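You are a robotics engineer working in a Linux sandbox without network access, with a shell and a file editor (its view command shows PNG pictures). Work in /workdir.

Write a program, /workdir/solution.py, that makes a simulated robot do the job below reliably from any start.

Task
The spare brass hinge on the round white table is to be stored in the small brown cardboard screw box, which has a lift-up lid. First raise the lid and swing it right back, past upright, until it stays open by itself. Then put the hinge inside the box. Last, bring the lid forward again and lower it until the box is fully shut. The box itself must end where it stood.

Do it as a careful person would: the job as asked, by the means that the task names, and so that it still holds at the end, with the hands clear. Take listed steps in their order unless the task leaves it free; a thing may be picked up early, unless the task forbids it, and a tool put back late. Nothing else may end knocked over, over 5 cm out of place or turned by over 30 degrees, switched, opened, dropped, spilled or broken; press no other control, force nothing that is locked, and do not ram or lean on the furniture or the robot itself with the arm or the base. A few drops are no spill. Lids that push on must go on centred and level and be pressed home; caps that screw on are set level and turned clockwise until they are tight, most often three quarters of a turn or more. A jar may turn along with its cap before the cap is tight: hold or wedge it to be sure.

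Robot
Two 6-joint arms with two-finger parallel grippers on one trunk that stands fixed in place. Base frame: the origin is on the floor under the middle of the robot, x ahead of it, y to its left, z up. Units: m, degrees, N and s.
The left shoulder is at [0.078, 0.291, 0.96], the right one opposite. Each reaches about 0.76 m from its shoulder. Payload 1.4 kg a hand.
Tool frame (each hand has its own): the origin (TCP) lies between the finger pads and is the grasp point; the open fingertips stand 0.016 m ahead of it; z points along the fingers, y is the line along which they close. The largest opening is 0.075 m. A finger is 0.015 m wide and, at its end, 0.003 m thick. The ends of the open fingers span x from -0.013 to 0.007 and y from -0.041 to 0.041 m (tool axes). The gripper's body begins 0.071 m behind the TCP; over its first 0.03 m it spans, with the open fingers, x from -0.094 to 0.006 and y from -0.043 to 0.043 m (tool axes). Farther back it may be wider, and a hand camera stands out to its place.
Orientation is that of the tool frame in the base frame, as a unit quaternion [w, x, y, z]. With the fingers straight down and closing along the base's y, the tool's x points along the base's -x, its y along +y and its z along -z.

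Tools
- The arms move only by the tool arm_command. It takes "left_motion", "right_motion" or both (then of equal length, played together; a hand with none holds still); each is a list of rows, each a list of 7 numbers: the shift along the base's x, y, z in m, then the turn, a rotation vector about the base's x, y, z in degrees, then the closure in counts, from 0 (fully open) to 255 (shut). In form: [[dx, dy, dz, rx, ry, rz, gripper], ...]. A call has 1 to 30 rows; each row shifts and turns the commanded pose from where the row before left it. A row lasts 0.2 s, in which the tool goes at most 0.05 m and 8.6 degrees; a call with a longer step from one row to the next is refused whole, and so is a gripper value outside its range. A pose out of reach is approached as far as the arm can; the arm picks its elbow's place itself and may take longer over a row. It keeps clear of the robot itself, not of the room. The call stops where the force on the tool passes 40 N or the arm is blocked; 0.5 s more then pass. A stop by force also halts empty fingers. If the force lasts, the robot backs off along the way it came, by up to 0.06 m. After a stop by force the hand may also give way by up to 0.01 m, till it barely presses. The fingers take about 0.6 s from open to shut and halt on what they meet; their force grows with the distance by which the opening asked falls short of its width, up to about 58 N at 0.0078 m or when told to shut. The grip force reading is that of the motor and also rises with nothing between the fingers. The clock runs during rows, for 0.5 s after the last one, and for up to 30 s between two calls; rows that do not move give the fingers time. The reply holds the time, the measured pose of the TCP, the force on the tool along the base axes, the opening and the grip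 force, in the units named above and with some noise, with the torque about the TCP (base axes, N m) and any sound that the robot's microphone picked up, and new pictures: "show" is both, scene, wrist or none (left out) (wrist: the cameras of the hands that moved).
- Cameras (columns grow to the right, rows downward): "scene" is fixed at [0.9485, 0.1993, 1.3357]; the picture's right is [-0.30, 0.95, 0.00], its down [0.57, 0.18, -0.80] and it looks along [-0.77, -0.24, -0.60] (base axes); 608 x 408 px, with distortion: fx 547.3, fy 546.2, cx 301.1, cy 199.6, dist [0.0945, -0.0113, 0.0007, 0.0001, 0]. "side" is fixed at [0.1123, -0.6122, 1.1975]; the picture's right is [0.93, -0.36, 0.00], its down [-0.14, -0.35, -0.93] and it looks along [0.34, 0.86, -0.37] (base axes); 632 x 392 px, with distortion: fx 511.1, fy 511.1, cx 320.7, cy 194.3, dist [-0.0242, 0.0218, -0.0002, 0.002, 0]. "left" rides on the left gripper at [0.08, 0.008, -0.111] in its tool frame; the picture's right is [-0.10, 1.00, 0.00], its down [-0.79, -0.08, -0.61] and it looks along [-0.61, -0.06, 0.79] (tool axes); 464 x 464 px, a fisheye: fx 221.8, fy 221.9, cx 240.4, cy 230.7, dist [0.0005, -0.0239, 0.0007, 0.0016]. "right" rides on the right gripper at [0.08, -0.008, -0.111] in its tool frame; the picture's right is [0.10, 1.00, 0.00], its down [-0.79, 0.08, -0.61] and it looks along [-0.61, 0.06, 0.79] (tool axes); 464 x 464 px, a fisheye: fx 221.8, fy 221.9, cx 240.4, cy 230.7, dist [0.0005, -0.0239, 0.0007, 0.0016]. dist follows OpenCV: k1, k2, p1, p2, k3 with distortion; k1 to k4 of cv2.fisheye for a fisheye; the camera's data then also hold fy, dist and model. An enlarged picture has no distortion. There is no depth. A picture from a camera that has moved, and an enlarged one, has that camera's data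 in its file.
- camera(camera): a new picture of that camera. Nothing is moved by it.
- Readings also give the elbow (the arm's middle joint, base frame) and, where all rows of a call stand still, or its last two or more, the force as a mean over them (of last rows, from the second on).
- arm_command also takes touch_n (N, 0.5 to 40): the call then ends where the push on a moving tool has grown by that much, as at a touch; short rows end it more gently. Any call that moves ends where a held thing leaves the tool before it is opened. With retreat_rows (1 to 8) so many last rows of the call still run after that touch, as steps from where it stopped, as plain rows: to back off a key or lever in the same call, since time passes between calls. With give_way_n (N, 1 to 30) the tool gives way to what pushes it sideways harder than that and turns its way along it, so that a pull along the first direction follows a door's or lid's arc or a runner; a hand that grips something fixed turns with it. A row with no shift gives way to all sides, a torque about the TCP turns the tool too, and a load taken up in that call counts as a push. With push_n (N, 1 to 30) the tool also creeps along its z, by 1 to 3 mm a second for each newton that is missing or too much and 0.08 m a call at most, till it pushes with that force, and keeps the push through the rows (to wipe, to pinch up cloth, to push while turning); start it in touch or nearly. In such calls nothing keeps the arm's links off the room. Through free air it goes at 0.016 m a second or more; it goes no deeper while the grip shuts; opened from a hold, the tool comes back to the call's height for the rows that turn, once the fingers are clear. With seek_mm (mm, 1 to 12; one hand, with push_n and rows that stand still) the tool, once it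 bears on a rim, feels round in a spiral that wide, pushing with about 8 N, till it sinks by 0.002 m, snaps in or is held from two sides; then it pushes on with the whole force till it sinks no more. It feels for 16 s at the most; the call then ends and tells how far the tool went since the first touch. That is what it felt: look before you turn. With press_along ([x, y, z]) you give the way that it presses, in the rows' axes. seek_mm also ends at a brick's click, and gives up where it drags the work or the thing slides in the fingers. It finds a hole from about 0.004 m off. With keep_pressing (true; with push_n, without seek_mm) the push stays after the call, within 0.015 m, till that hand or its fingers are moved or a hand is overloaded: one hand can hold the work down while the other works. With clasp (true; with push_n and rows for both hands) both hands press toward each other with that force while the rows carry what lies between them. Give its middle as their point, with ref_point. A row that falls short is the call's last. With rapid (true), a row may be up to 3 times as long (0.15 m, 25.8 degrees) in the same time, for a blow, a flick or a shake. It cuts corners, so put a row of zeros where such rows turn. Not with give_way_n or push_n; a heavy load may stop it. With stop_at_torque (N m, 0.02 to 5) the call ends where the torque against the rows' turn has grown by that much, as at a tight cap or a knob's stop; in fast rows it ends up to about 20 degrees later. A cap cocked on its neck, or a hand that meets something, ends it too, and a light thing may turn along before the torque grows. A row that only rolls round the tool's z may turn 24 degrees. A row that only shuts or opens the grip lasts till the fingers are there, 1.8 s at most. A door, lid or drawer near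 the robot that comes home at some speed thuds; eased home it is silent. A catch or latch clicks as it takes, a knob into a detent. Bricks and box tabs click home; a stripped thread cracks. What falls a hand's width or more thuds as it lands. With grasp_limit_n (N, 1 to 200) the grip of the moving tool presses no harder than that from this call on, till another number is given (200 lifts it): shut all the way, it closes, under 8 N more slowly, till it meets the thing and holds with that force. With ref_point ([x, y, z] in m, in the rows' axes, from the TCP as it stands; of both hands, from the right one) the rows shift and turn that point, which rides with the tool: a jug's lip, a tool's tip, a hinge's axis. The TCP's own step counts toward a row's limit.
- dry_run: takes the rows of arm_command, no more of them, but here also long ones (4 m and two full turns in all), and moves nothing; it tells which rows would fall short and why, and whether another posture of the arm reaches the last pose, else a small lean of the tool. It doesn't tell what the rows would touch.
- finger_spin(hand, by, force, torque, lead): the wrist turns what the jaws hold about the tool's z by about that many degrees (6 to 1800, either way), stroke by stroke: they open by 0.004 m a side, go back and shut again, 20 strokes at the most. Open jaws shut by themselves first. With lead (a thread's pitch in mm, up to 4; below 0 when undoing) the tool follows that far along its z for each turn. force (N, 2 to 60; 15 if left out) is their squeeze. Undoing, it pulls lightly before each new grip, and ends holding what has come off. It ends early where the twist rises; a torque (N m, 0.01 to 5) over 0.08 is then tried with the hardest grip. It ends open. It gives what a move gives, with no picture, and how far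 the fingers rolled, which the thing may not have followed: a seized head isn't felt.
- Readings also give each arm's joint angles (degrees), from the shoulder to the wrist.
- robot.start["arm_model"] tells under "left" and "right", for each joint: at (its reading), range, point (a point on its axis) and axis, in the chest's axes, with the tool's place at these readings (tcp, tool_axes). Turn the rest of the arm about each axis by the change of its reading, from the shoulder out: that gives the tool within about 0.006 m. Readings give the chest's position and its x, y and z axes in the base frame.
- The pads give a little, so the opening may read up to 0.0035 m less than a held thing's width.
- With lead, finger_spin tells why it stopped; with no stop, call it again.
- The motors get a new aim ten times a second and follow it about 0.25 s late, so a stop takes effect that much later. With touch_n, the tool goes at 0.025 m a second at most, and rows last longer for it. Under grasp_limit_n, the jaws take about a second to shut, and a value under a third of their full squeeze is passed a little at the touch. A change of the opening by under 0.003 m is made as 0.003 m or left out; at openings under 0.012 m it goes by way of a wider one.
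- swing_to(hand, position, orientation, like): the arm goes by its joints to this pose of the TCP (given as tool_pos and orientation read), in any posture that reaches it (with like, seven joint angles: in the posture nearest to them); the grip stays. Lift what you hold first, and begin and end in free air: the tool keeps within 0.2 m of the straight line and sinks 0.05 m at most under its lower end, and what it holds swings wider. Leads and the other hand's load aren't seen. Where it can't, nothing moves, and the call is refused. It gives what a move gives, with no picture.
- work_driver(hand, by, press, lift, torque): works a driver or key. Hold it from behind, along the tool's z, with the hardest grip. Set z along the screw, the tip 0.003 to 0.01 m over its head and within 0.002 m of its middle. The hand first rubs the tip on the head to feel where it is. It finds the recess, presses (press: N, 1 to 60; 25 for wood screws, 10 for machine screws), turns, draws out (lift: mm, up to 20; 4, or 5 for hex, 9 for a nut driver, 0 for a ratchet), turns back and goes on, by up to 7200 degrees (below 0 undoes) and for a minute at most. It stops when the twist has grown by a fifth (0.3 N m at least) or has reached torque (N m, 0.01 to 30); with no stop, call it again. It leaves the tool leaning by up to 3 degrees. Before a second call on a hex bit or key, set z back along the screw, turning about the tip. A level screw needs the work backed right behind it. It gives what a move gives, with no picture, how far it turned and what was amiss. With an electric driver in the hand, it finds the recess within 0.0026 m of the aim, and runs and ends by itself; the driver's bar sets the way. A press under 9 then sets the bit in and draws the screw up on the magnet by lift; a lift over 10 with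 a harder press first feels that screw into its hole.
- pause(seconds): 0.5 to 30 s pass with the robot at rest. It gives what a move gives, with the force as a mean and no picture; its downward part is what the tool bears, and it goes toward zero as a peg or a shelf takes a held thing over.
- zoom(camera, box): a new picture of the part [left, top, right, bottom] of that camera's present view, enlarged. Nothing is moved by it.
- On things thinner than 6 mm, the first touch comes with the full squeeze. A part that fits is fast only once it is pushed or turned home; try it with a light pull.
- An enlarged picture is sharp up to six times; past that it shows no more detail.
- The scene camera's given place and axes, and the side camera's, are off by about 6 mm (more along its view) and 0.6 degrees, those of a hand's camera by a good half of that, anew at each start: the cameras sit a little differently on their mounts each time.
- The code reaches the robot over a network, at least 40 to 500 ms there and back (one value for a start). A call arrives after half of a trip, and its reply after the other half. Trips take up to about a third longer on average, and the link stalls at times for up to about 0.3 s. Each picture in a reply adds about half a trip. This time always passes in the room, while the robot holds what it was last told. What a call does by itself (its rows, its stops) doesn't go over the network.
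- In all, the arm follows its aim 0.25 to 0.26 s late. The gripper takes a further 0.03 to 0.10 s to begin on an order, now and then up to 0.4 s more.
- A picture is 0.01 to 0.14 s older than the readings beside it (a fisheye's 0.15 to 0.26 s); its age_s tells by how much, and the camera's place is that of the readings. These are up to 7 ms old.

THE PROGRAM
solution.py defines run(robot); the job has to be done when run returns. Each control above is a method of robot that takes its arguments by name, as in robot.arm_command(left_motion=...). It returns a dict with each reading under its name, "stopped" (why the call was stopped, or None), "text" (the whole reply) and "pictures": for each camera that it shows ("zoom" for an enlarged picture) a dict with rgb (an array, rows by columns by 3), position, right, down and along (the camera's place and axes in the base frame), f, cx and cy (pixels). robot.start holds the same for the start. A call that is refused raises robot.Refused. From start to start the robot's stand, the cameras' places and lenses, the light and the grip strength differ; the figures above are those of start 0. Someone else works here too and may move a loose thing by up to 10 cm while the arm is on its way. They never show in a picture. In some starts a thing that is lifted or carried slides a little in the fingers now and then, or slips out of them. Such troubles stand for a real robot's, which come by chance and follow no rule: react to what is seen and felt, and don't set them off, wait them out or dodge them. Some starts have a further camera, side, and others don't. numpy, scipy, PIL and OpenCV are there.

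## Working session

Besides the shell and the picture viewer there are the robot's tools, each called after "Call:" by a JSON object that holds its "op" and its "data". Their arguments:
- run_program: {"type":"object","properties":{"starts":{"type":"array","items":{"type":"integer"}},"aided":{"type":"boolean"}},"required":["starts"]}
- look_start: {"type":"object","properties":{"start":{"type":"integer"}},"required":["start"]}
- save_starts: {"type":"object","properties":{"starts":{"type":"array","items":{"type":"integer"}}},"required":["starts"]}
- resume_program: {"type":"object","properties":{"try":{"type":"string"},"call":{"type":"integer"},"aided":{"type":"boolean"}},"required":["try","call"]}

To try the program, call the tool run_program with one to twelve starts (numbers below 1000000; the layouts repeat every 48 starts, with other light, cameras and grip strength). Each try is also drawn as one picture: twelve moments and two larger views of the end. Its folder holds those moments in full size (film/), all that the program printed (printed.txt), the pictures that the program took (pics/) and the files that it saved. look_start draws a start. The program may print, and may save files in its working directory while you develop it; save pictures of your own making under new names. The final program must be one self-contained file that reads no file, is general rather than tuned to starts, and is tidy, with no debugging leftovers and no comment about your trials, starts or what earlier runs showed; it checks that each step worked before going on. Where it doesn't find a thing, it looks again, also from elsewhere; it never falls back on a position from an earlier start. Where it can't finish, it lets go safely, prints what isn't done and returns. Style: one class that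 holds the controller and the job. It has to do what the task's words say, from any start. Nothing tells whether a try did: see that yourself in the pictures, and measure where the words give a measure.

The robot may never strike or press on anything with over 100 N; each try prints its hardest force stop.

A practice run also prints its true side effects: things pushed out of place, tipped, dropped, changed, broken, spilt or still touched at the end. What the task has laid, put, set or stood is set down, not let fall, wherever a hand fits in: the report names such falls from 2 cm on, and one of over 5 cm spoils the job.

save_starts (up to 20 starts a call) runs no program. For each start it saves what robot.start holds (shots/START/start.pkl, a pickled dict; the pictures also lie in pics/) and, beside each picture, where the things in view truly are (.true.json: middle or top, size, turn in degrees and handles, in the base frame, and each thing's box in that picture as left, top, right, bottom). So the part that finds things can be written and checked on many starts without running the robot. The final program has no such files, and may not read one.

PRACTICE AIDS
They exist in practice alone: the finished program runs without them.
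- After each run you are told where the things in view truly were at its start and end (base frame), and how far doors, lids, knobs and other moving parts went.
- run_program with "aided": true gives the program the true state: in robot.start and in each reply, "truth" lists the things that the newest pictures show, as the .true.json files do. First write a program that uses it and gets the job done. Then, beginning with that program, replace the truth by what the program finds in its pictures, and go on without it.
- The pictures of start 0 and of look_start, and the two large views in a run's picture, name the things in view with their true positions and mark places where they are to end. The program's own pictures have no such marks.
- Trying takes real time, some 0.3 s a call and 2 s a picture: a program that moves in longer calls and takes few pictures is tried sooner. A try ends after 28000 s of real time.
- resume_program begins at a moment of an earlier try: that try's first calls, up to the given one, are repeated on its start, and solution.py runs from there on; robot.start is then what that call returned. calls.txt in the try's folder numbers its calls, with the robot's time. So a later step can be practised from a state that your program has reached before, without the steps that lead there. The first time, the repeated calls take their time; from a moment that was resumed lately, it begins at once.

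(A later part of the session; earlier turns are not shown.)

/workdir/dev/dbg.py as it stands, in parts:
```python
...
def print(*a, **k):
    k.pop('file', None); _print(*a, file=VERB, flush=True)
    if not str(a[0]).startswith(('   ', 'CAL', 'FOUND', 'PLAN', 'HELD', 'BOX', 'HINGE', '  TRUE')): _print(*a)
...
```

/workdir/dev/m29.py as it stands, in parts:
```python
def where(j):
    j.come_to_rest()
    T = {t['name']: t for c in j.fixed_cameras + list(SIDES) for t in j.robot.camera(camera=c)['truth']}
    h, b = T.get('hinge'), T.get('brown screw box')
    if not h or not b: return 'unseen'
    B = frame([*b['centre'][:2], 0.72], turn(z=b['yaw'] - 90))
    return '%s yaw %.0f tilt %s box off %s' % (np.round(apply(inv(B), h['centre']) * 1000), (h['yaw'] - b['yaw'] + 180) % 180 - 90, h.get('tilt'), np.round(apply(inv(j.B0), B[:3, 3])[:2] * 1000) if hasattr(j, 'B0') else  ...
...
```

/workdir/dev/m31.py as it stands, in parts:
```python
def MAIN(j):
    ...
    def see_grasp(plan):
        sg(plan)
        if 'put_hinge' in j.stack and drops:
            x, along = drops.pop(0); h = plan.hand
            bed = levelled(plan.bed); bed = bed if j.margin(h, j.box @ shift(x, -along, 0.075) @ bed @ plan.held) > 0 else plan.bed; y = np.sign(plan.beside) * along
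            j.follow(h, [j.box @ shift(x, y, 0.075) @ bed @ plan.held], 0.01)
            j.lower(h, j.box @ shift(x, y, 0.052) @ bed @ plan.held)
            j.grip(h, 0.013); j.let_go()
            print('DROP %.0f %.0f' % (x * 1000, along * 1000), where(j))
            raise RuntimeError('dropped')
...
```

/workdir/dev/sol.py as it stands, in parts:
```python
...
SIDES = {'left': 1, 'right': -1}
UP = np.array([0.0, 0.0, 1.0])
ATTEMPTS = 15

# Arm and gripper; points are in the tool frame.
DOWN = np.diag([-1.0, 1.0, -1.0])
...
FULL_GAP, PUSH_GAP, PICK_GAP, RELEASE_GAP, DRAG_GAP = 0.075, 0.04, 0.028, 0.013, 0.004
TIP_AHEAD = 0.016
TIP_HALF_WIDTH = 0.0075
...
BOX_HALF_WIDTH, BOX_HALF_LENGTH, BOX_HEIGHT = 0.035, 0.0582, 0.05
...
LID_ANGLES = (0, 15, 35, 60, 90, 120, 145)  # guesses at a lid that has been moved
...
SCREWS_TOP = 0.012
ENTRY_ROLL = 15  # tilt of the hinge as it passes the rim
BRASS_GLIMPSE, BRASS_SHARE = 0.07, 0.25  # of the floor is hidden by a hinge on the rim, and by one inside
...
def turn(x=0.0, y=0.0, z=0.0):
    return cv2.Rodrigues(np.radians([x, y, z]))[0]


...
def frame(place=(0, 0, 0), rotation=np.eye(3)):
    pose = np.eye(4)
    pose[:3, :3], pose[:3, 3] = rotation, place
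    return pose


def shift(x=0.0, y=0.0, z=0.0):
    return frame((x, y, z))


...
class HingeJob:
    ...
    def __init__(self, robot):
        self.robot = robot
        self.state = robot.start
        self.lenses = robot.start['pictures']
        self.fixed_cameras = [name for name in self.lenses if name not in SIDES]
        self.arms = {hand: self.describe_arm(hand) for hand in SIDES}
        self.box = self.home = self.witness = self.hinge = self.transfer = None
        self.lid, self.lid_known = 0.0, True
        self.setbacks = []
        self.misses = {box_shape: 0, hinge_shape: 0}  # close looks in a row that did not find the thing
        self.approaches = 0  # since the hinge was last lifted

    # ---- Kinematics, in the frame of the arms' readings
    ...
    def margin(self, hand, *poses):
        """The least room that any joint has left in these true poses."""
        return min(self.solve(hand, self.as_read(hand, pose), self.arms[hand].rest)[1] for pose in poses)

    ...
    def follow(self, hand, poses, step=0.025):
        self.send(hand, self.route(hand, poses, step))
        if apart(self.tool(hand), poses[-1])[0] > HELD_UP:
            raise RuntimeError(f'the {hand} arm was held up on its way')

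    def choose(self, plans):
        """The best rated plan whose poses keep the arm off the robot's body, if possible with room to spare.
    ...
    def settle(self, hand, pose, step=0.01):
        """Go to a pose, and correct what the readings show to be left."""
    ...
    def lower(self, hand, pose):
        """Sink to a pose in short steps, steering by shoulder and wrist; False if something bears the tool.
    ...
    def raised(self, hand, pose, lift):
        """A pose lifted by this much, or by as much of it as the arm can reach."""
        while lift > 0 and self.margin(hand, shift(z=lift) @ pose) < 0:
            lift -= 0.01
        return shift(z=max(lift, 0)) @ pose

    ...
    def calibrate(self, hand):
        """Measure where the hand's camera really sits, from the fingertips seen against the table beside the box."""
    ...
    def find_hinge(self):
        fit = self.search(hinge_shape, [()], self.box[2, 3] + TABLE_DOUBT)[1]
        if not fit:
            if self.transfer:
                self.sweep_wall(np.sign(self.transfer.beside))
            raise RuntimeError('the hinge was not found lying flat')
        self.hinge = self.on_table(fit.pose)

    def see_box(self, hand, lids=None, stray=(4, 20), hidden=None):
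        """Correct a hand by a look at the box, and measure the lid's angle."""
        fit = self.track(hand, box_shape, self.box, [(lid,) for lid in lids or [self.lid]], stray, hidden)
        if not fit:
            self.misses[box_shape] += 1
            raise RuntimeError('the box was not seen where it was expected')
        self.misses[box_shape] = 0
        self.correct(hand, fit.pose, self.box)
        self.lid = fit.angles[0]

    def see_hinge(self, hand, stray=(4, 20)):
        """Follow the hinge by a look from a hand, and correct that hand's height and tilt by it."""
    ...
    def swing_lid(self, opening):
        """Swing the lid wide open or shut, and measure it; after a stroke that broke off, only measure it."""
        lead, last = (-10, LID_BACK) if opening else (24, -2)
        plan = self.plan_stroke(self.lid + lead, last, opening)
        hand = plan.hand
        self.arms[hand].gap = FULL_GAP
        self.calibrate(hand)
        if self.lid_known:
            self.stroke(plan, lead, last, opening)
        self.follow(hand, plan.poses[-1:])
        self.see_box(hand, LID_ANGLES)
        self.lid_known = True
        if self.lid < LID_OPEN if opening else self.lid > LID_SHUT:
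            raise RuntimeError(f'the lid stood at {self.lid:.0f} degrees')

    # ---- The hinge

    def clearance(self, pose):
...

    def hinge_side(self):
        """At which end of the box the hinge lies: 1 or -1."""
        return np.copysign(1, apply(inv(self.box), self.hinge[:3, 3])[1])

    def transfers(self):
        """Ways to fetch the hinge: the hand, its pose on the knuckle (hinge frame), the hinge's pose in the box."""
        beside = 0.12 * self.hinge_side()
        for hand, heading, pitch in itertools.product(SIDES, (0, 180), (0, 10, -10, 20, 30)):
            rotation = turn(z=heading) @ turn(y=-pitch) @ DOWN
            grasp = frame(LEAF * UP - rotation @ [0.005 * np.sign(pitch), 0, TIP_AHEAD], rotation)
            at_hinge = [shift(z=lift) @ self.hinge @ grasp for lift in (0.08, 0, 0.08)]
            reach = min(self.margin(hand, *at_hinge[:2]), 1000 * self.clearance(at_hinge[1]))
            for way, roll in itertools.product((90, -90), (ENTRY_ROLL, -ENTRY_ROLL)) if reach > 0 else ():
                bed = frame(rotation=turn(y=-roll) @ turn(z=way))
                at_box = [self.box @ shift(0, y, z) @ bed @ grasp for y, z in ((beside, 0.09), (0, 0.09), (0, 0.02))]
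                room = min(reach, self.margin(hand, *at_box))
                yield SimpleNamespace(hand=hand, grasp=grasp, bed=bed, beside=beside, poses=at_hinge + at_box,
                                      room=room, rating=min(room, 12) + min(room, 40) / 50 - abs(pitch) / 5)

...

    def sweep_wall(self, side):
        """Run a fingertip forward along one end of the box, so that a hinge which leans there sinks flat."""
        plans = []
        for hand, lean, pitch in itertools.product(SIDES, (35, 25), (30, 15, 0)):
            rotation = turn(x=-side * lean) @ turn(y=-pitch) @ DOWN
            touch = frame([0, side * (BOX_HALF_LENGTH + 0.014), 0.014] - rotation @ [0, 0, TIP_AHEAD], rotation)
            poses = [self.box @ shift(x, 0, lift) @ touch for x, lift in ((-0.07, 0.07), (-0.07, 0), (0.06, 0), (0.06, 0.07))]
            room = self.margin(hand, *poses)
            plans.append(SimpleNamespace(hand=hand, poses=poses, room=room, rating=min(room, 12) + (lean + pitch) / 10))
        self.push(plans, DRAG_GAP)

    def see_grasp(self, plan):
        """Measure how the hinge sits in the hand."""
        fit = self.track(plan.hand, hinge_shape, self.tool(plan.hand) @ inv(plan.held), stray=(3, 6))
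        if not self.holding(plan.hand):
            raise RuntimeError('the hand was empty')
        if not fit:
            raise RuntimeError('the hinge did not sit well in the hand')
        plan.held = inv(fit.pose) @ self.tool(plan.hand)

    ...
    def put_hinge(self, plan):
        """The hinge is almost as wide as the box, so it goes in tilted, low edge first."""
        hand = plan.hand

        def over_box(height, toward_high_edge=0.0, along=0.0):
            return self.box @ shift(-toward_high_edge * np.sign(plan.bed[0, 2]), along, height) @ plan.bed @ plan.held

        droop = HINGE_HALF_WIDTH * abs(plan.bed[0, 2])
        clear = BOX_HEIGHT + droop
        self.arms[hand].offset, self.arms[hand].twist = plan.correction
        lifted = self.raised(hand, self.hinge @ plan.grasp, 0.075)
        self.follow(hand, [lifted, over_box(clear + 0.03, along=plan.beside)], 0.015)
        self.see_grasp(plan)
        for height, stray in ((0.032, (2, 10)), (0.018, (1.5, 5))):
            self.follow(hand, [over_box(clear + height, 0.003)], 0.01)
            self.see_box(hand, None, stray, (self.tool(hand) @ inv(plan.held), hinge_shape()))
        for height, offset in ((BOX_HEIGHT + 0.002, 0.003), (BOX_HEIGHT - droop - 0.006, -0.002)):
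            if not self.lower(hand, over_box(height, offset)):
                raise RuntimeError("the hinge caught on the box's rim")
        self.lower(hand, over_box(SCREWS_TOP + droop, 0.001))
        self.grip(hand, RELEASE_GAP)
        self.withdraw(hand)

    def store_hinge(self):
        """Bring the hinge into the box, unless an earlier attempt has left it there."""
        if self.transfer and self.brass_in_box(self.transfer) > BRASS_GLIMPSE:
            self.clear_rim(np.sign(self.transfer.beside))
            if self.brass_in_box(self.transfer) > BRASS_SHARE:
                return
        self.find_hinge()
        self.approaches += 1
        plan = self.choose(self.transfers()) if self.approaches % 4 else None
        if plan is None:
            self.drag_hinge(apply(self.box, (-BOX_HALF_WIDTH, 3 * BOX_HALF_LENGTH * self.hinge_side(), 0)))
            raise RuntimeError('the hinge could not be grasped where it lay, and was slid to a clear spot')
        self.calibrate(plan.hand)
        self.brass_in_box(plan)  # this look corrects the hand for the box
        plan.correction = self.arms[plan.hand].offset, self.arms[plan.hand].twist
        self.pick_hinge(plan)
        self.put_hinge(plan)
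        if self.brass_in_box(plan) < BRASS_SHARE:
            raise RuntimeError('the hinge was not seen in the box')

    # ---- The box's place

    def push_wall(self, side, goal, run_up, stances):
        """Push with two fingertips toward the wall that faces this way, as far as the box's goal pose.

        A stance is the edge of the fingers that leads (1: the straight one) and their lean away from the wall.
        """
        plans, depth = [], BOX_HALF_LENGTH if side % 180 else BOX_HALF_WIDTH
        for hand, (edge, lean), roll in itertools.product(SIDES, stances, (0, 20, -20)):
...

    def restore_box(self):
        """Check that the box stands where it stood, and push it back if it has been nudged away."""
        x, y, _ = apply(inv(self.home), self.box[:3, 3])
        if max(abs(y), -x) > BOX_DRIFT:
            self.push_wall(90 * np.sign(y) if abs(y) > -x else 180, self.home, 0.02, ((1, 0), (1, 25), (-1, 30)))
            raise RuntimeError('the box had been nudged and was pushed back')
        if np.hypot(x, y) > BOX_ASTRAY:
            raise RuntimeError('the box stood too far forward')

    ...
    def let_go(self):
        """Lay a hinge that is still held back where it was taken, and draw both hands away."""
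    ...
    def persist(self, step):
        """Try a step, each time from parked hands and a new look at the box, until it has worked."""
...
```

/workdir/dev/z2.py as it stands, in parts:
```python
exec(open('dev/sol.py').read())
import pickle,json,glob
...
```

```bash
cd /workdir; python - <<'E'
s=open('dev/sol.py').read()
def rep(a,b,n=1):
    global s
    assert s.count(a)==n,(s.count(a),a)
    s=s.replace(a,b)
rep('''        """Correct a hand by a look at the box, and measure the lid's angle."""''','''        """Correct a hand by a look at the box, and measure the lid's angle; gives the fit."""''')
rep("        self.lid = fit.angles[0]\n","        self.lid = fit.angles[0]\n        return fit\n")
rep("        self.see_box(hand, LID_ANGLES)\n","        fit = self.see_box(hand, LID_ANGLES)\n")
rep("""            raise RuntimeError(f'the lid stood at {self.lid:.0f} degrees')
""","""            raise RuntimeError(f'the lid stood at {self.lid:.0f} degrees')
        if not opening and fit.purity < 0.85:
            raise RuntimeError('the outline was not that of a shut box')
""")
open('dev/sol.py','w').write(s)
E
cat > dev/m32.py <<'E'
def MAIN(j):
    j.lid = 144; j.approaches = 3
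    print(where(j))
    dh = j.drag_hinge
    def drag(spot):
        dh(spot); j.let_go(); print('DRAWN', where(j))
    j.drag_hinge = drag
    print(j.persist(j.store_hinge)); j.let_go(); print(where(j))
E
cat dev/sol.py dev/dbg.py dev/m29.py dev/m32.py > solution.py
```

```text
(no output)
```

Call:
{"op": "resume_program", "data": {"try": "runs/051_start2040", "call": 54, "aided": true}}

```text
start 2040: the program ran to its end; ended at 211 s after 143 calls; force stops 0; side effects: none; picture: runs/059_start2040/film.png
truly, at the start (base frame, m): screw box lid middle [0.372, -0.204, 0.771], turned to -0.0 degrees (shut 0.0, open 150.0); hinge middle [0.314, -0.351, 0.723], turned 45.0 degrees; brown screw box middle [0.375, -0.205, 0.745], turned 75.0 degrees; screw box flap middle [0.415, -0.216, 0.77], turned to 4.0 degrees (shut 90.0, open 0.0); long rail middle [0.024, -0.704, 0.83], turned 135.0 degrees; long rail middle [0.037, -0.713, 0.81], turned 135.0 degrees
truly, at the end (base frame, m): screw box lid middle [0.313, -0.191, 0.79], turned to 143.6 degrees (shut 0.0, open 150.0); hinge middle [0.359, -0.201, 0.735], turned 167.0 degrees; brown screw box middle [0.373, -0.205, 0.745], turned 76.0 degrees; screw box flap middle [0.279, -0.182, 0.817], turned to 2.1 degrees (shut 90.0, open 0.0); wood screw middle [0.352, -0.229, 0.727], turned 77.0 degrees; wood screw middle [0.372, -0.232, 0.727], turned 77.0 degrees; wood screw middle [0.343, -0.225, 0.726], turned -105.0 degrees; wood screw middle [0.361, -0.232, 0.726], turned -105.0 degrees; wood screw middle [0.391, -0.238, 0.727], turned 76.0 degrees; wood screw middle [0.382, -0.233, 0.726], turned -105.0 degrees; wood screw middle [0.364, -0.176, 0.726], turned 76.0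 degrees; wood screw middle [0.385, -0.177, 0.726], turned 77.0 degrees; wood screw middle [0.404, -0.185, 0.726], turned 77.0 degrees; wood screw middle [0.355, -0.171, 0.727], turned -103.0 degrees; wood screw middle [0.374, -0.178, 0.727], turned -106.0 degrees; wood screw middle [0.394, -0.183, 0.727], turned -103.0 degrees
truly, parts that move: screw box lid turns from 0 (shut) to 150 (open) degrees: -0 at the start, -0 to 143.6 on the way, 143.6 at the end; screw box flap turns from 90 (shut) to 0 (open) degrees: 4 at the start, 2 to 4 on the way, 2.1 at the end
[ -95. -224.    3.] yaw -84 tilt 0 box off None
DRAWN [ -56. -172.    3.] yaw -72 tilt 0 box off [0. 0.]
the hinge could not be grasped where it lay, and wa
True
[-15.   0.  15.] yaw 1 tilt 0 box off [0. 0.]
```

```bash
cd /workdir; python - <<'E'
s=open('dev/sol.py').read()
def rep(a,b,n=1):
    global s
    assert s.count(a)==n,(s.count(a),a)
    s=s.replace(a,b)
a=s.index("    def sweep_wall(self, side):"); b=s.index("    def see_grasp(self, plan):")
s=s[:a]+s[b:]
a=s.index("    # ---- The box's place"); b=s.index("    def restore_box(self):")
s=s[:a]+'''    # ---- Putting right what has fallen or been nudged

    def push(self, plans, gap):
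        """Let the fingertips down beside a wall of the box, and take them through the best plan's poses."""
        plan = self.choose(plans)
        if plan is None:
            raise RuntimeError('the wall of the box was out of reach')
        hand = plan.hand
        self.calibrate(hand)
        self.arms[hand].gap = gap
        self.follow(hand, [self.raised(hand, plan.poses[0], 0.05)])
        self.see_box(hand)
        self.settle(hand, plan.poses[0])
        if self.lower(hand, plan.poses[1]):
            self.follow(hand, plan.poses[2:], 0.004)

    def push_wall(self, side, goal, run_up, stances):
        """Push with two fingertips toward the wall that faces this way, up to where the box's goal pose has it.

        A stance is the edge of the fingers that leads (1: the straight one) and their lean away from the wall.
        """
        plans, depth = [], BOX_HALF_LENGTH if side % 180 else BOX_HALF_WIDTH
        for hand, (edge, lean), roll in itertools.product(SIDES, stances, (0, 20, -20)):
            rotation = turn(x=roll) @ turn(y=lean) @ turn(z=90 - 90 * edge) @ DOWN
            touch = frame([depth, 0, 0.03] - rotation @ [edge * TIP_HALF_WIDTH, 0, TIP_AHEAD], rotation)
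            poses = [box @ frame(rotation=turn(z=side)) @ shift(gap, 0, lift) @ touch for box, gap, lift in (
                (self.box, run_up, 0.07), (self.box, run_up, 0), (goal, 0, 0), (goal, 0.015, 0), (goal, 0.015, 0.07))]
            room = self.margin(hand, *poses)
            plans.append(SimpleNamespace(hand=hand, poses=poses, room=room, rating=min(room, 15) - abs(roll) / 5))
        self.push(plans, PUSH_GAP)

    def clear_rim(self, end):
        """Push in what a fallen hinge may have left hanging over this end of the box."""
        with suppress(RuntimeError):
            self.push_wall(90 * end, self.box @ shift(y=-0.003 * end), 0.05, ((-1, 30), (1, 0)))
        self.let_go()

    def sweep_wall(self, end):
        """Run a fingertip forward along this end of the box, so that a fallen hinge which leans there sinks flat."""
        plans = []
        for hand, lean, pitch in itertools.product(SIDES, (35, 25), (30, 15, 0)):
            rotation = turn(x=-end * lean) @ turn(y=-pitch) @ DOWN
            touch = frame([0, end * (BOX_HALF_LENGTH + 0.014), 0.014] - rotation @ [0, 0, TIP_AHEAD], rotation)
            poses = [self.box @ shift(x, 0, lift) @ touch
                     for x, lift in ((-0.07, 0.07), (-0.07, 0), (0.06, 0), (0.06, 0.07))]
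            room = self.margin(hand, *poses)
            plans.append(SimpleNamespace(hand=hand, poses=poses, room=room, rating=min(room, 12) + (lean + pitch) / 10))
        self.push(plans, DRAG_GAP)

'''+s[b:]
rep("        beside = 0.12 * self.hinge_side()\n","        end = self.hinge_end()\n")
rep("hinge_side","hinge_end",2)
rep("for y, z in ((beside, 0.09), (0, 0.09), (0, 0.02))]","\n                          for y, z in ((end * BESIDE_BOX, 0.09), (0, 0.09), (0, 0.02))]")
rep("@ bed @ grasp \n","@ bed @ grasp\n")
rep("beside=beside,","end=end,")
rep("along=plan.beside","along=plan.end * BESIDE_BOX")
rep("np.sign(self.transfer.beside)","self.transfer.end",2)
rep("ENTRY_ROLL = 15","BESIDE_BOX = 0.12  # how far from the box's middle the grasp is checked\nENTRY_ROLL = 15")
rep("        self.approaches = 0  # since the hinge was last lifted\n","        self.approaches = 0  # to the hinge, since it was last lifted\n")
rep("ATTEMPTS = 15\n","ATTEMPTS = 15\nDRAG_EVERY = 4  # of so many approaches that do not lift the hinge, one slides it elsewhere\n")
rep("self.approaches % 4","self.approaches % DRAG_EVERY")
open('dev/sol.py','w').write(s)
for f in('dev/m29.py','dev/m31.py'):
    t=open(f).read().replace('np.sign(plan.beside)','plan.end'); open(f,'w').write(t)
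E
awk 'length>120{print FILENAME": "FNR}' dev/sol.py; wc -l dev/sol.py; grep -n "beside" dev/sol.py | cut -c1-60; sed -n '/def store_hinge/,/# ---- Putting/p' dev/sol.py; cp dev/sol.py dev/sol_v7.py; cp dev/sol.py solution.py; python -c "import runpy;runpy.run_path('solution.py')"
```

```text
1064 dev/sol.py
598:        """Measure where the hand's camera really sits, 
783:        The poses lead from beside the lid along its arc
962:        """Let the fingertips down beside a wall of the 
    def store_hinge(self):
        """Bring the hinge into the box, unless an earlier attempt has left it there."""
        if self.transfer and self.brass_in_box(self.transfer) > BRASS_GLIMPSE:
            self.clear_rim(self.transfer.end)
            if self.brass_in_box(self.transfer) > BRASS_SHARE:
                return
        self.find_hinge()
        self.approaches += 1
        plan = self.choose(self.transfers()) if self.approaches % DRAG_EVERY else None
        if plan is None:
            self.drag_hinge(apply(self.box, (-BOX_HALF_WIDTH, 3 * BOX_HALF_LENGTH * self.hinge_end(), 0)))
            raise RuntimeError('the hinge could not be grasped where it lay, and was slid to a clear spot')
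        self.calibrate(plan.hand)
        self.brass_in_box(plan)  # this look corrects the hand for the box
        plan.correction = self.arms[plan.hand].offset, self.arms[plan.hand].twist
        self.pick_hinge(plan)
        self.put_hinge(plan)
        if self.brass_in_box(plan) < BRASS_SHARE:
            raise RuntimeError('the hinge was not seen in the box')

    # ---- Putting right what has fallen or been nudged
```

Call:
{"op": "run_program", "data": {"starts": [3024,3025,3026,3027,3032,3037,3042,3047,3050,3055,3060,3067], "aided": false}}

```text
start 3024: the program ran to its end; ended at 225 s after 140 calls; force stops 0; side effects: none; picture: runs/060_start3024/film.png
truly, at the start (base frame, m): screw box lid middle [0.458, 0.069, 0.771], turned to -0.0 degrees (shut 0.0, open 150.0); hinge middle [0.52, -0.076, 0.723], turned 90.0 degrees; brown screw box middle [0.46, 0.07, 0.745], turned 120.0 degrees; screw box flap middle [0.496, 0.091, 0.77], turned to 4.0 degrees (shut 90.0, open 0.0)
truly, at the end (base frame, m): screw box lid middle [0.459, 0.066, 0.771], turned to -0.0 degrees (shut 0.0, open 150.0); hinge middle [0.45, 0.061, 0.735], turned -149.0 degrees; brown screw box middle [0.461, 0.067, 0.745], turned 121.0 degrees; corner block middle [0.13, -0.645, 0.822], turned 98.0 degrees; short rail middle [0.41, -0.65, 0.81], turned -179.0 degrees; long rail middle [0.565, -0.531, 0.83], turned 180.0 degrees; long rail middle [0.58, -0.528, 0.81], turned -180.0 degrees; screw box flap middle [0.497, 0.088, 0.771], turned to 1.4 degrees (shut 90.0, open 0.0); corner block middle [0.055, -0.65, 0.822], turned 85.0 degrees
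truly, parts that move: screw box lid turns from 0 (shut) to 150 (open) degrees: -0 at the start, -0 to 147.4 on the way, -0 at the end; screw box flap turns from 90 (shut) to 0 (open) degrees: 4 at the start, 0 to 4 on the way, 1.4 at the end
The hinge is in the shut box.

start 3025: the program ran to its end; ended at 222 s after 169 calls; force stops 0; side effects: none; picture: runs/060_start3025/film.png
truly, at the start (base frame, m): screw box lid middle [0.372, -0.204, 0.771], turned to -0.0 degrees (shut 0.0, open 150.0); hinge middle [0.314, -0.351, 0.723], turned 45.0 degrees; brown screw box middle [0.375, -0.205, 0.745], turned 75.0 degrees; screw box flap middle [0.415, -0.216, 0.77], turned to 4.0 degrees (shut 90.0, open 0.0)
truly, at the end (base frame, m): screw box lid middle [0.368, -0.205, 0.771], turned to -0.0 degrees (shut 0.0, open 150.0); hinge middle [0.358, -0.202, 0.735], turned 167.0 degrees; brown screw box middle [0.37, -0.206, 0.745], turned 77.0 degrees; screw box flap middle [0.41, -0.215, 0.771], turned to 2.0 degrees (shut 90.0, open 0.0)
truly, parts that move: screw box lid turns from 0 (shut) to 150 (open) degrees: -0 at the start, -0 to 141.6 on the way, -0 at the end; screw box flap turns from 90 (shut) to 0 (open) degrees: 4 at the start, 1.7 to 4 on the way, 2 at the end
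Setback: the hinge no longer lay where it had been seen.
The hinge is in the shut box.

start 3026: the program ran to its end; ended at 270 s after 191 calls; force stops 0; side effects: none; picture: runs/060_start3026/film.png
truly, at the start (base frame, m): screw box lid middle [0.358, 0.019, 0.771], turned to -0.0 degrees (shut 0.0, open 150.0); hinge middle [0.42, -0.126, 0.723], turned 90.0 degrees; brown screw box middle [0.36, 0.02, 0.745], turned 120.0 degrees; screw box flap middle [0.396, 0.041, 0.77], turned to 4.0 degrees (shut 90.0, open 0.0)
truly, at the end (base frame, m): screw box lid middle [0.354, 0.018, 0.771], turned to -0.0 degrees (shut 0.0, open 150.0); hinge middle [0.345, 0.01, 0.735], turned -150.0 degrees; brown screw box middle [0.356, 0.019, 0.745], turned 120.0 degrees; long rail middle [0.465, -0.581, 0.83], turned 180.0 degrees; long rail middle [0.48, -0.578, 0.81], turned -180.0 degrees; screw box flap middle [0.392, 0.04, 0.771], turned to 1.4 degrees (shut 90.0, open 0.0); short rail middle [0.31, -0.7, 0.81], turned -179.0 degrees
truly, parts that move: screw box lid turns from 0 (shut) to 150 (open) degrees: -0 at the start, -0 to 150 on the way, -0 at the end; screw box flap turns from 90 (shut) to 0 (open) degrees: 4 at the start, 0.6 to 4 on the way, 1.4 at the end
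Setback: the right arm stopped: stopped in row 4 (right hand): the held thing left the tool; the commanded pose is now the measured one.
The hinge is in the shut box.

start 3027: the program ran to its end; ended at 206 s after 135 calls; force stops 0; side effects: none; picture: runs/060_start3027/film.png
truly, at the start (base frame, m): screw box lid middle [0.408, 0.069, 0.771], turned to -0.0 degrees (shut 0.0, open 150.0); hinge middle [0.47, -0.076, 0.723], turned 90.0 degrees; brown screw box middle [0.41, 0.07, 0.745], turned 120.0 degrees; screw box flap middle [0.446, 0.091, 0.77], turned to 4.0 degrees (shut 90.0, open 0.0)
truly, at the end (base frame, m): screw box lid middle [0.41, 0.062, 0.771], turned to -0.0 degrees (shut 0.0, open 150.0); hinge middle [0.4, 0.056, 0.735], turned -146.0 degrees; brown screw box middle [0.412, 0.063, 0.745], turned 123.0 degrees; long rail middle [0.515, -0.531, 0.83], turned 180.0 degrees; long rail middle [0.53, -0.528, 0.81], turned -180.0 degrees; short rail middle [0.36, -0.65, 0.81], turned -179.0 degrees; screw box flap middle [0.447, 0.086, 0.771], turned to 1.4 degrees (shut 90.0, open 0.0); corner block middle [0.08, -0.645, 0.822], turned 98.0 degrees; corner block middle [0.005, -0.65, 0.822], turned 85.0 degrees
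truly, parts that move: screw box lid turns from 0 (shut) to 150 (open) degrees: -0 at the start, -0 to 148.6 on the way, -0 at the end; screw box flap turns from 90 (shut) to 0 (open) degrees: 4 at the start, 0.3 to 4 on the way, 1.4 at the end
The hinge is in the shut box.

start 3032: the program ran to its end; ended at 178 s after 135 calls; force stops 0; side effects: none; picture: runs/060_start3032/film.png
truly, at the start (base frame, m): screw box lid middle [0.458, 0.069, 0.771], turned to -0.0 degrees (shut 0.0, open 150.0); hinge middle [0.52, -0.076, 0.723], turned 90.0 degrees; brown screw box middle [0.46, 0.07, 0.745], turned 120.0 degrees; screw box flap middle [0.496, 0.091, 0.77], turned to 4.0 degrees (shut 90.0, open 0.0)
truly, at the end (base frame, m): screw box lid middle [0.457, 0.065, 0.771], turned to -0.0 degrees (shut 0.0, open 150.0); hinge middle [0.448, 0.061, 0.735], turned -148.0 degrees; brown screw box middle [0.459, 0.067, 0.745], turned 122.0 degrees; corner block middle [0.13, -0.645, 0.822], turned 98.0 degrees; short rail middle [0.41, -0.65, 0.81], turned -179.0 degrees; long rail middle [0.565, -0.531, 0.83], turned 180.0 degrees; long rail middle [0.58, -0.528, 0.81], turned -180.0 degrees; screw box flap middle [0.494, 0.089, 0.771], turned to 1.4 degrees (shut 90.0, open 0.0); corner block middle [0.055, -0.65, 0.822], turned 85.0 degrees
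truly, parts that move: screw box lid turns from 0 (shut) to 150 (open) degrees: -0 at the start, -0 to 148.9 on the way, -0 at the end; screw box flap turns from 90 (shut) to 0 (open) degrees: 4 at the start, 0.3 to 4 on the way, 1.4 at the end
The hinge is in the shut box.

start 3037: the program ran to its end; ended at 233 s after 139 calls; force stops 0; side effects: none; picture: runs/060_start3037/film.png
truly, at the start (base frame, m): screw box lid middle [0.372, -0.204, 0.771], turned to -0.0 degrees (shut 0.0, open 150.0); hinge middle [0.314, -0.351, 0.723], turned 45.0 degrees; brown screw box middle [0.375, -0.205, 0.745], turned 75.0 degrees; screw box flap middle [0.415, -0.216, 0.77], turned to 4.0 degrees (shut 90.0, open 0.0)
truly, at the end (base frame, m): screw box lid middle [0.37, -0.207, 0.771], turned to -0.0 degrees (shut 0.0, open 150.0); hinge middle [0.36, -0.206, 0.735], turned 167.0 degrees; brown screw box middle [0.373, -0.207, 0.745], turned 77.0 degrees; screw box flap middle [0.413, -0.216, 0.771], turned to 1.6 degrees (shut 90.0, open 0.0)
truly, parts that move: screw box lid turns from 0 (shut) to 150 (open) degrees: -0 at the start, -0 to 146.1 on the way, -0 at the end; screw box flap turns from 90 (shut) to 0 (open) degrees: 4 at the start, 1.2 to 4 on the way, 1.6 at the end
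The hinge is in the shut box.

start 3042: the program ran to its end; ended at 283 s after 163 calls; force stops 0; side effects: none; picture: runs/060_start3042/film.png
truly, at the start (base frame, m): screw box lid middle [0.358, 0.019, 0.771], turned to -0.0 degrees (shut 0.0, open 150.0); hinge middle [0.42, -0.126, 0.723], turned 90.0 degrees; brown screw box middle [0.36, 0.02, 0.745], turned 120.0 degrees; screw box flap middle [0.396, 0.041, 0.77], turned to 4.0 degrees (shut 90.0, open 0.0); mud kitchen frame middle [0.676, 0.221, 0.72], turned 121.0 degrees
truly, at the end (base frame, m): screw box lid middle [0.355, 0.019, 0.771], turned to -0.0 degrees (shut 0.0, open 150.0); hinge middle [0.345, 0.013, 0.735], turned -151.0 degrees; brown screw box middle [0.357, 0.02, 0.745], turned 119.0 degrees; long rail middle [0.465, -0.581, 0.83], turned 180.0 degrees; long rail middle [0.48, -0.578, 0.81], turned -180.0 degrees; short rail middle [0.31, -0.7, 0.81], turned -179.0 degrees; screw box flap middle [0.393, 0.04, 0.771], turned to 1.4 degrees (shut 90.0, open 0.0)
truly, parts that move: screw box lid turns from 0 (shut) to 150 (open) degrees: -0 at the start, -0 to 148.3 on the way, -0 at the end; screw box flap turns from 90 (shut) to 0 (open) degrees: 4 at the start, 0.2 to 4 on the way, 1.4 at the end
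Setback: the hinge no longer lay where it had been seen.
The hinge is in the shut box.

start 3047: the program ran to its end; ended at 185 s after 137 calls; force stops 0; side effects: none; picture: runs/060_start3047/film.png
truly, at the start (base frame, m): screw box lid middle [0.408, 0.069, 0.771], turned to -0.0 degrees (shut 0.0, open 150.0); hinge middle [0.47, -0.076, 0.723], turned 90.0 degrees; brown screw box middle [0.41, 0.07, 0.745], turned 120.0 degrees; screw box flap middle [0.446, 0.091, 0.77], turned to 4.0 degrees (shut 90.0, open 0.0)
truly, at the end (base frame, m): screw box lid middle [0.409, 0.062, 0.771], turned to -0.0 degrees (shut 0.0, open 150.0); hinge middle [0.4, 0.056, 0.735], turned -147.0 degrees; brown screw box middle [0.411, 0.063, 0.745], turned 123.0 degrees; long rail middle [0.515, -0.531, 0.83], turned 180.0 degrees; long rail middle [0.53, -0.528, 0.81], turned -180.0 degrees; short rail middle [0.36, -0.65, 0.81], turned -179.0 degrees; screw box flap middle [0.445, 0.086, 0.771], turned to 1.4 degrees (shut 90.0, open 0.0); corner block middle [0.08, -0.645, 0.822], turned 98.0 degrees; corner block middle [0.005, -0.65, 0.822], turned 85.0 degrees
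truly, parts that move: screw box lid turns from 0 (shut) to 150 (open) degrees: -0 at the start, -0 to 149.6 on the way, -0 at the end; screw box flap turns from 90 (shut) to 0 (open) degrees: 4 at the start, 1 to 4 on the way, 1.4 at the end
The hinge is in the shut box.

start 3050: the program ran to its end; ended at 323 s after 196 calls; force stops 0; side effects: none; picture: runs/060_start3050/film.png
truly, at the start (base frame, m): screw box lid middle [0.408, 0.069, 0.771], turned to -0.0 degrees (shut 0.0, open 150.0); hinge middle [0.47, -0.076, 0.723], turned 90.0 degrees; brown screw box middle [0.41, 0.07, 0.745], turned 120.0 degrees; screw box flap middle [0.446, 0.091, 0.77], turned to 4.0 degrees (shut 90.0, open 0.0)
truly, at the end (base frame, m): screw box lid middle [0.41, 0.064, 0.771], turned to -0.0 degrees (shut 0.0, open 150.0); hinge middle [0.401, 0.059, 0.735], turned -148.0 degrees; brown screw box middle [0.412, 0.065, 0.745], turned 122.0 degrees; long rail middle [0.515, -0.531, 0.83], turned 180.0 degrees; long rail middle [0.53, -0.528, 0.81], turned -180.0 degrees; short rail middle [0.36, -0.65, 0.81], turned -179.0 degrees; screw box flap middle [0.447, 0.087, 0.771], turned to 1.4 degrees (shut 90.0, open 0.0); corner block middle [0.08, -0.645, 0.822], turned 98.0 degrees
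truly, parts that move: screw box lid turns from 0 (shut) to 150 (open) degrees: -0 at the start, -0 to 148.9 on the way, -0 at the end; screw box flap turns from 90 (shut) to 0 (open) degrees: 4 at the start, 1 to 4 on the way, 1.4 at the end
Setback: the hinge no longer lay where it had been seen.
Setback: the hinge could not be grasped where it lay, and was slid to a clear spot.
The hinge is in the shut box.

start 3055: the program ran to its end; ended at 242 s after 162 calls; force stops 0; side effects: none; picture: runs/060_start3055/film.png
truly, at the start (base frame, m): screw box lid middle [0.358, 0.019, 0.771], turned to -0.0 degrees (shut 0.0, open 150.0); hinge middle [0.42, -0.126, 0.723], turned 90.0 degrees; brown screw box middle [0.36, 0.02, 0.745], turned 120.0 degrees; screw box flap middle [0.396, 0.041, 0.77], turned to 4.0 degrees (shut 90.0, open 0.0); mud kitchen frame middle [0.676, 0.221, 0.72], turned 121.0 degrees
truly, at the end (base frame, m): screw box lid middle [0.354, 0.018, 0.771], turned to -0.0 degrees (shut 0.0, open 150.0); hinge middle [0.344, 0.014, 0.735], turned -151.0 degrees; brown screw box middle [0.356, 0.02, 0.745], turned 119.0 degrees; long rail middle [0.465, -0.581, 0.83], turned 180.0 degrees; long rail middle [0.48, -0.578, 0.81], turned -180.0 degrees; screw box flap middle [0.392, 0.04, 0.771], turned to 1.7 degrees (shut 90.0, open 0.0); short rail middle [0.31, -0.7, 0.81], turned -179.0 degrees
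truly, parts that move: screw box lid turns from 0 (shut) to 150 (open) degrees: -0 at the start, -0 to 150 on the way, -0 at the end; screw box flap turns from 90 (shut) to 0 (open) degrees: 4 at the start, 1.3 to 4 on the way, 1.7 at the end
Setback: the hinge no longer lay where it had been seen.
The hinge is in the shut box.

start 3060: the program ran to its end; ended at 295 s after 193 calls; force stops 0; side effects: none; picture: runs/060_start3060/film.png
truly, at the start (base frame, m): screw box lid middle [0.372, -0.204, 0.771], turned to -0.0 degrees (shut 0.0, open 150.0); hinge middle [0.314, -0.351, 0.723], turned 45.0 degrees; brown screw box middle [0.375, -0.205, 0.745], turned 75.0 degrees; screw box flap middle [0.415, -0.216, 0.77], turned to 4.0 degrees (shut 90.0, open 0.0)
truly, at the end (base frame, m): screw box lid middle [0.371, -0.206, 0.771], turned to -0.0 degrees (shut 0.0, open 150.0); hinge middle [0.36, -0.205, 0.735], turned 167.0 degrees; brown screw box middle [0.373, -0.206, 0.745], turned 77.0 degrees; screw box flap middle [0.414, -0.216, 0.771], turned to 2.0 degrees (shut 90.0, open 0.0)
truly, parts that move: screw box lid turns from 0 (shut) to 150 (open) degrees: -0 at the start, -0 to 141.5 on the way, -0 at the end; screw box flap turns from 90 (shut) to 0 (open) degrees: 4 at the start, 1.7 to 4 on the way, 2 at the end
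Setback: the right arm stopped: stopped in row 7 (right hand): the held thing left the tool; the commanded pose is now the measured one.
The hinge is in the shut box.

start 3067: the program ran to its end; ended at 201 s after 137 calls; force stops 0; side effects: none; picture: runs/060_start3067/film.png
truly, at the start (base frame, m): screw box lid middle [0.408, 0.069, 0.771], turned to -0.0 degrees (shut 0.0, open 150.0); hinge middle [0.47, -0.076, 0.723], turned 90.0 degrees; brown screw box middle [0.41, 0.07, 0.745], turned 120.0 degrees; screw box flap middle [0.446, 0.091, 0.77], turned to 4.0 degrees (shut 90.0, open 0.0)
truly, at the end (base frame, m): screw box lid middle [0.407, 0.063, 0.771], turned to -0.0 degrees (shut 0.0, open 150.0); hinge middle [0.397, 0.059, 0.735], turned -147.0 degrees; brown screw box middle [0.409, 0.065, 0.745], turned 123.0 degrees; long rail middle [0.515, -0.531, 0.83], turned 180.0 degrees; long rail middle [0.53, -0.528, 0.81], turned -180.0 degrees; short rail middle [0.36, -0.65, 0.81], turned -179.0 degrees; screw box flap middle [0.444, 0.087, 0.771], turned to 1.4 degrees (shut 90.0, open 0.0); corner block middle [0.08, -0.645, 0.822], turned 98.0 degrees
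truly, parts that move: screw box lid turns from 0 (shut) to 150 (open) degrees: -0 at the start, -0 to 148.8 on the way, -0 at the end; screw box flap turns from 90 (shut) to 0 (open) degrees: 4 at the start, 0.2 to 4 on the way, 1.4 at the end
The hinge is in the shut box.
```

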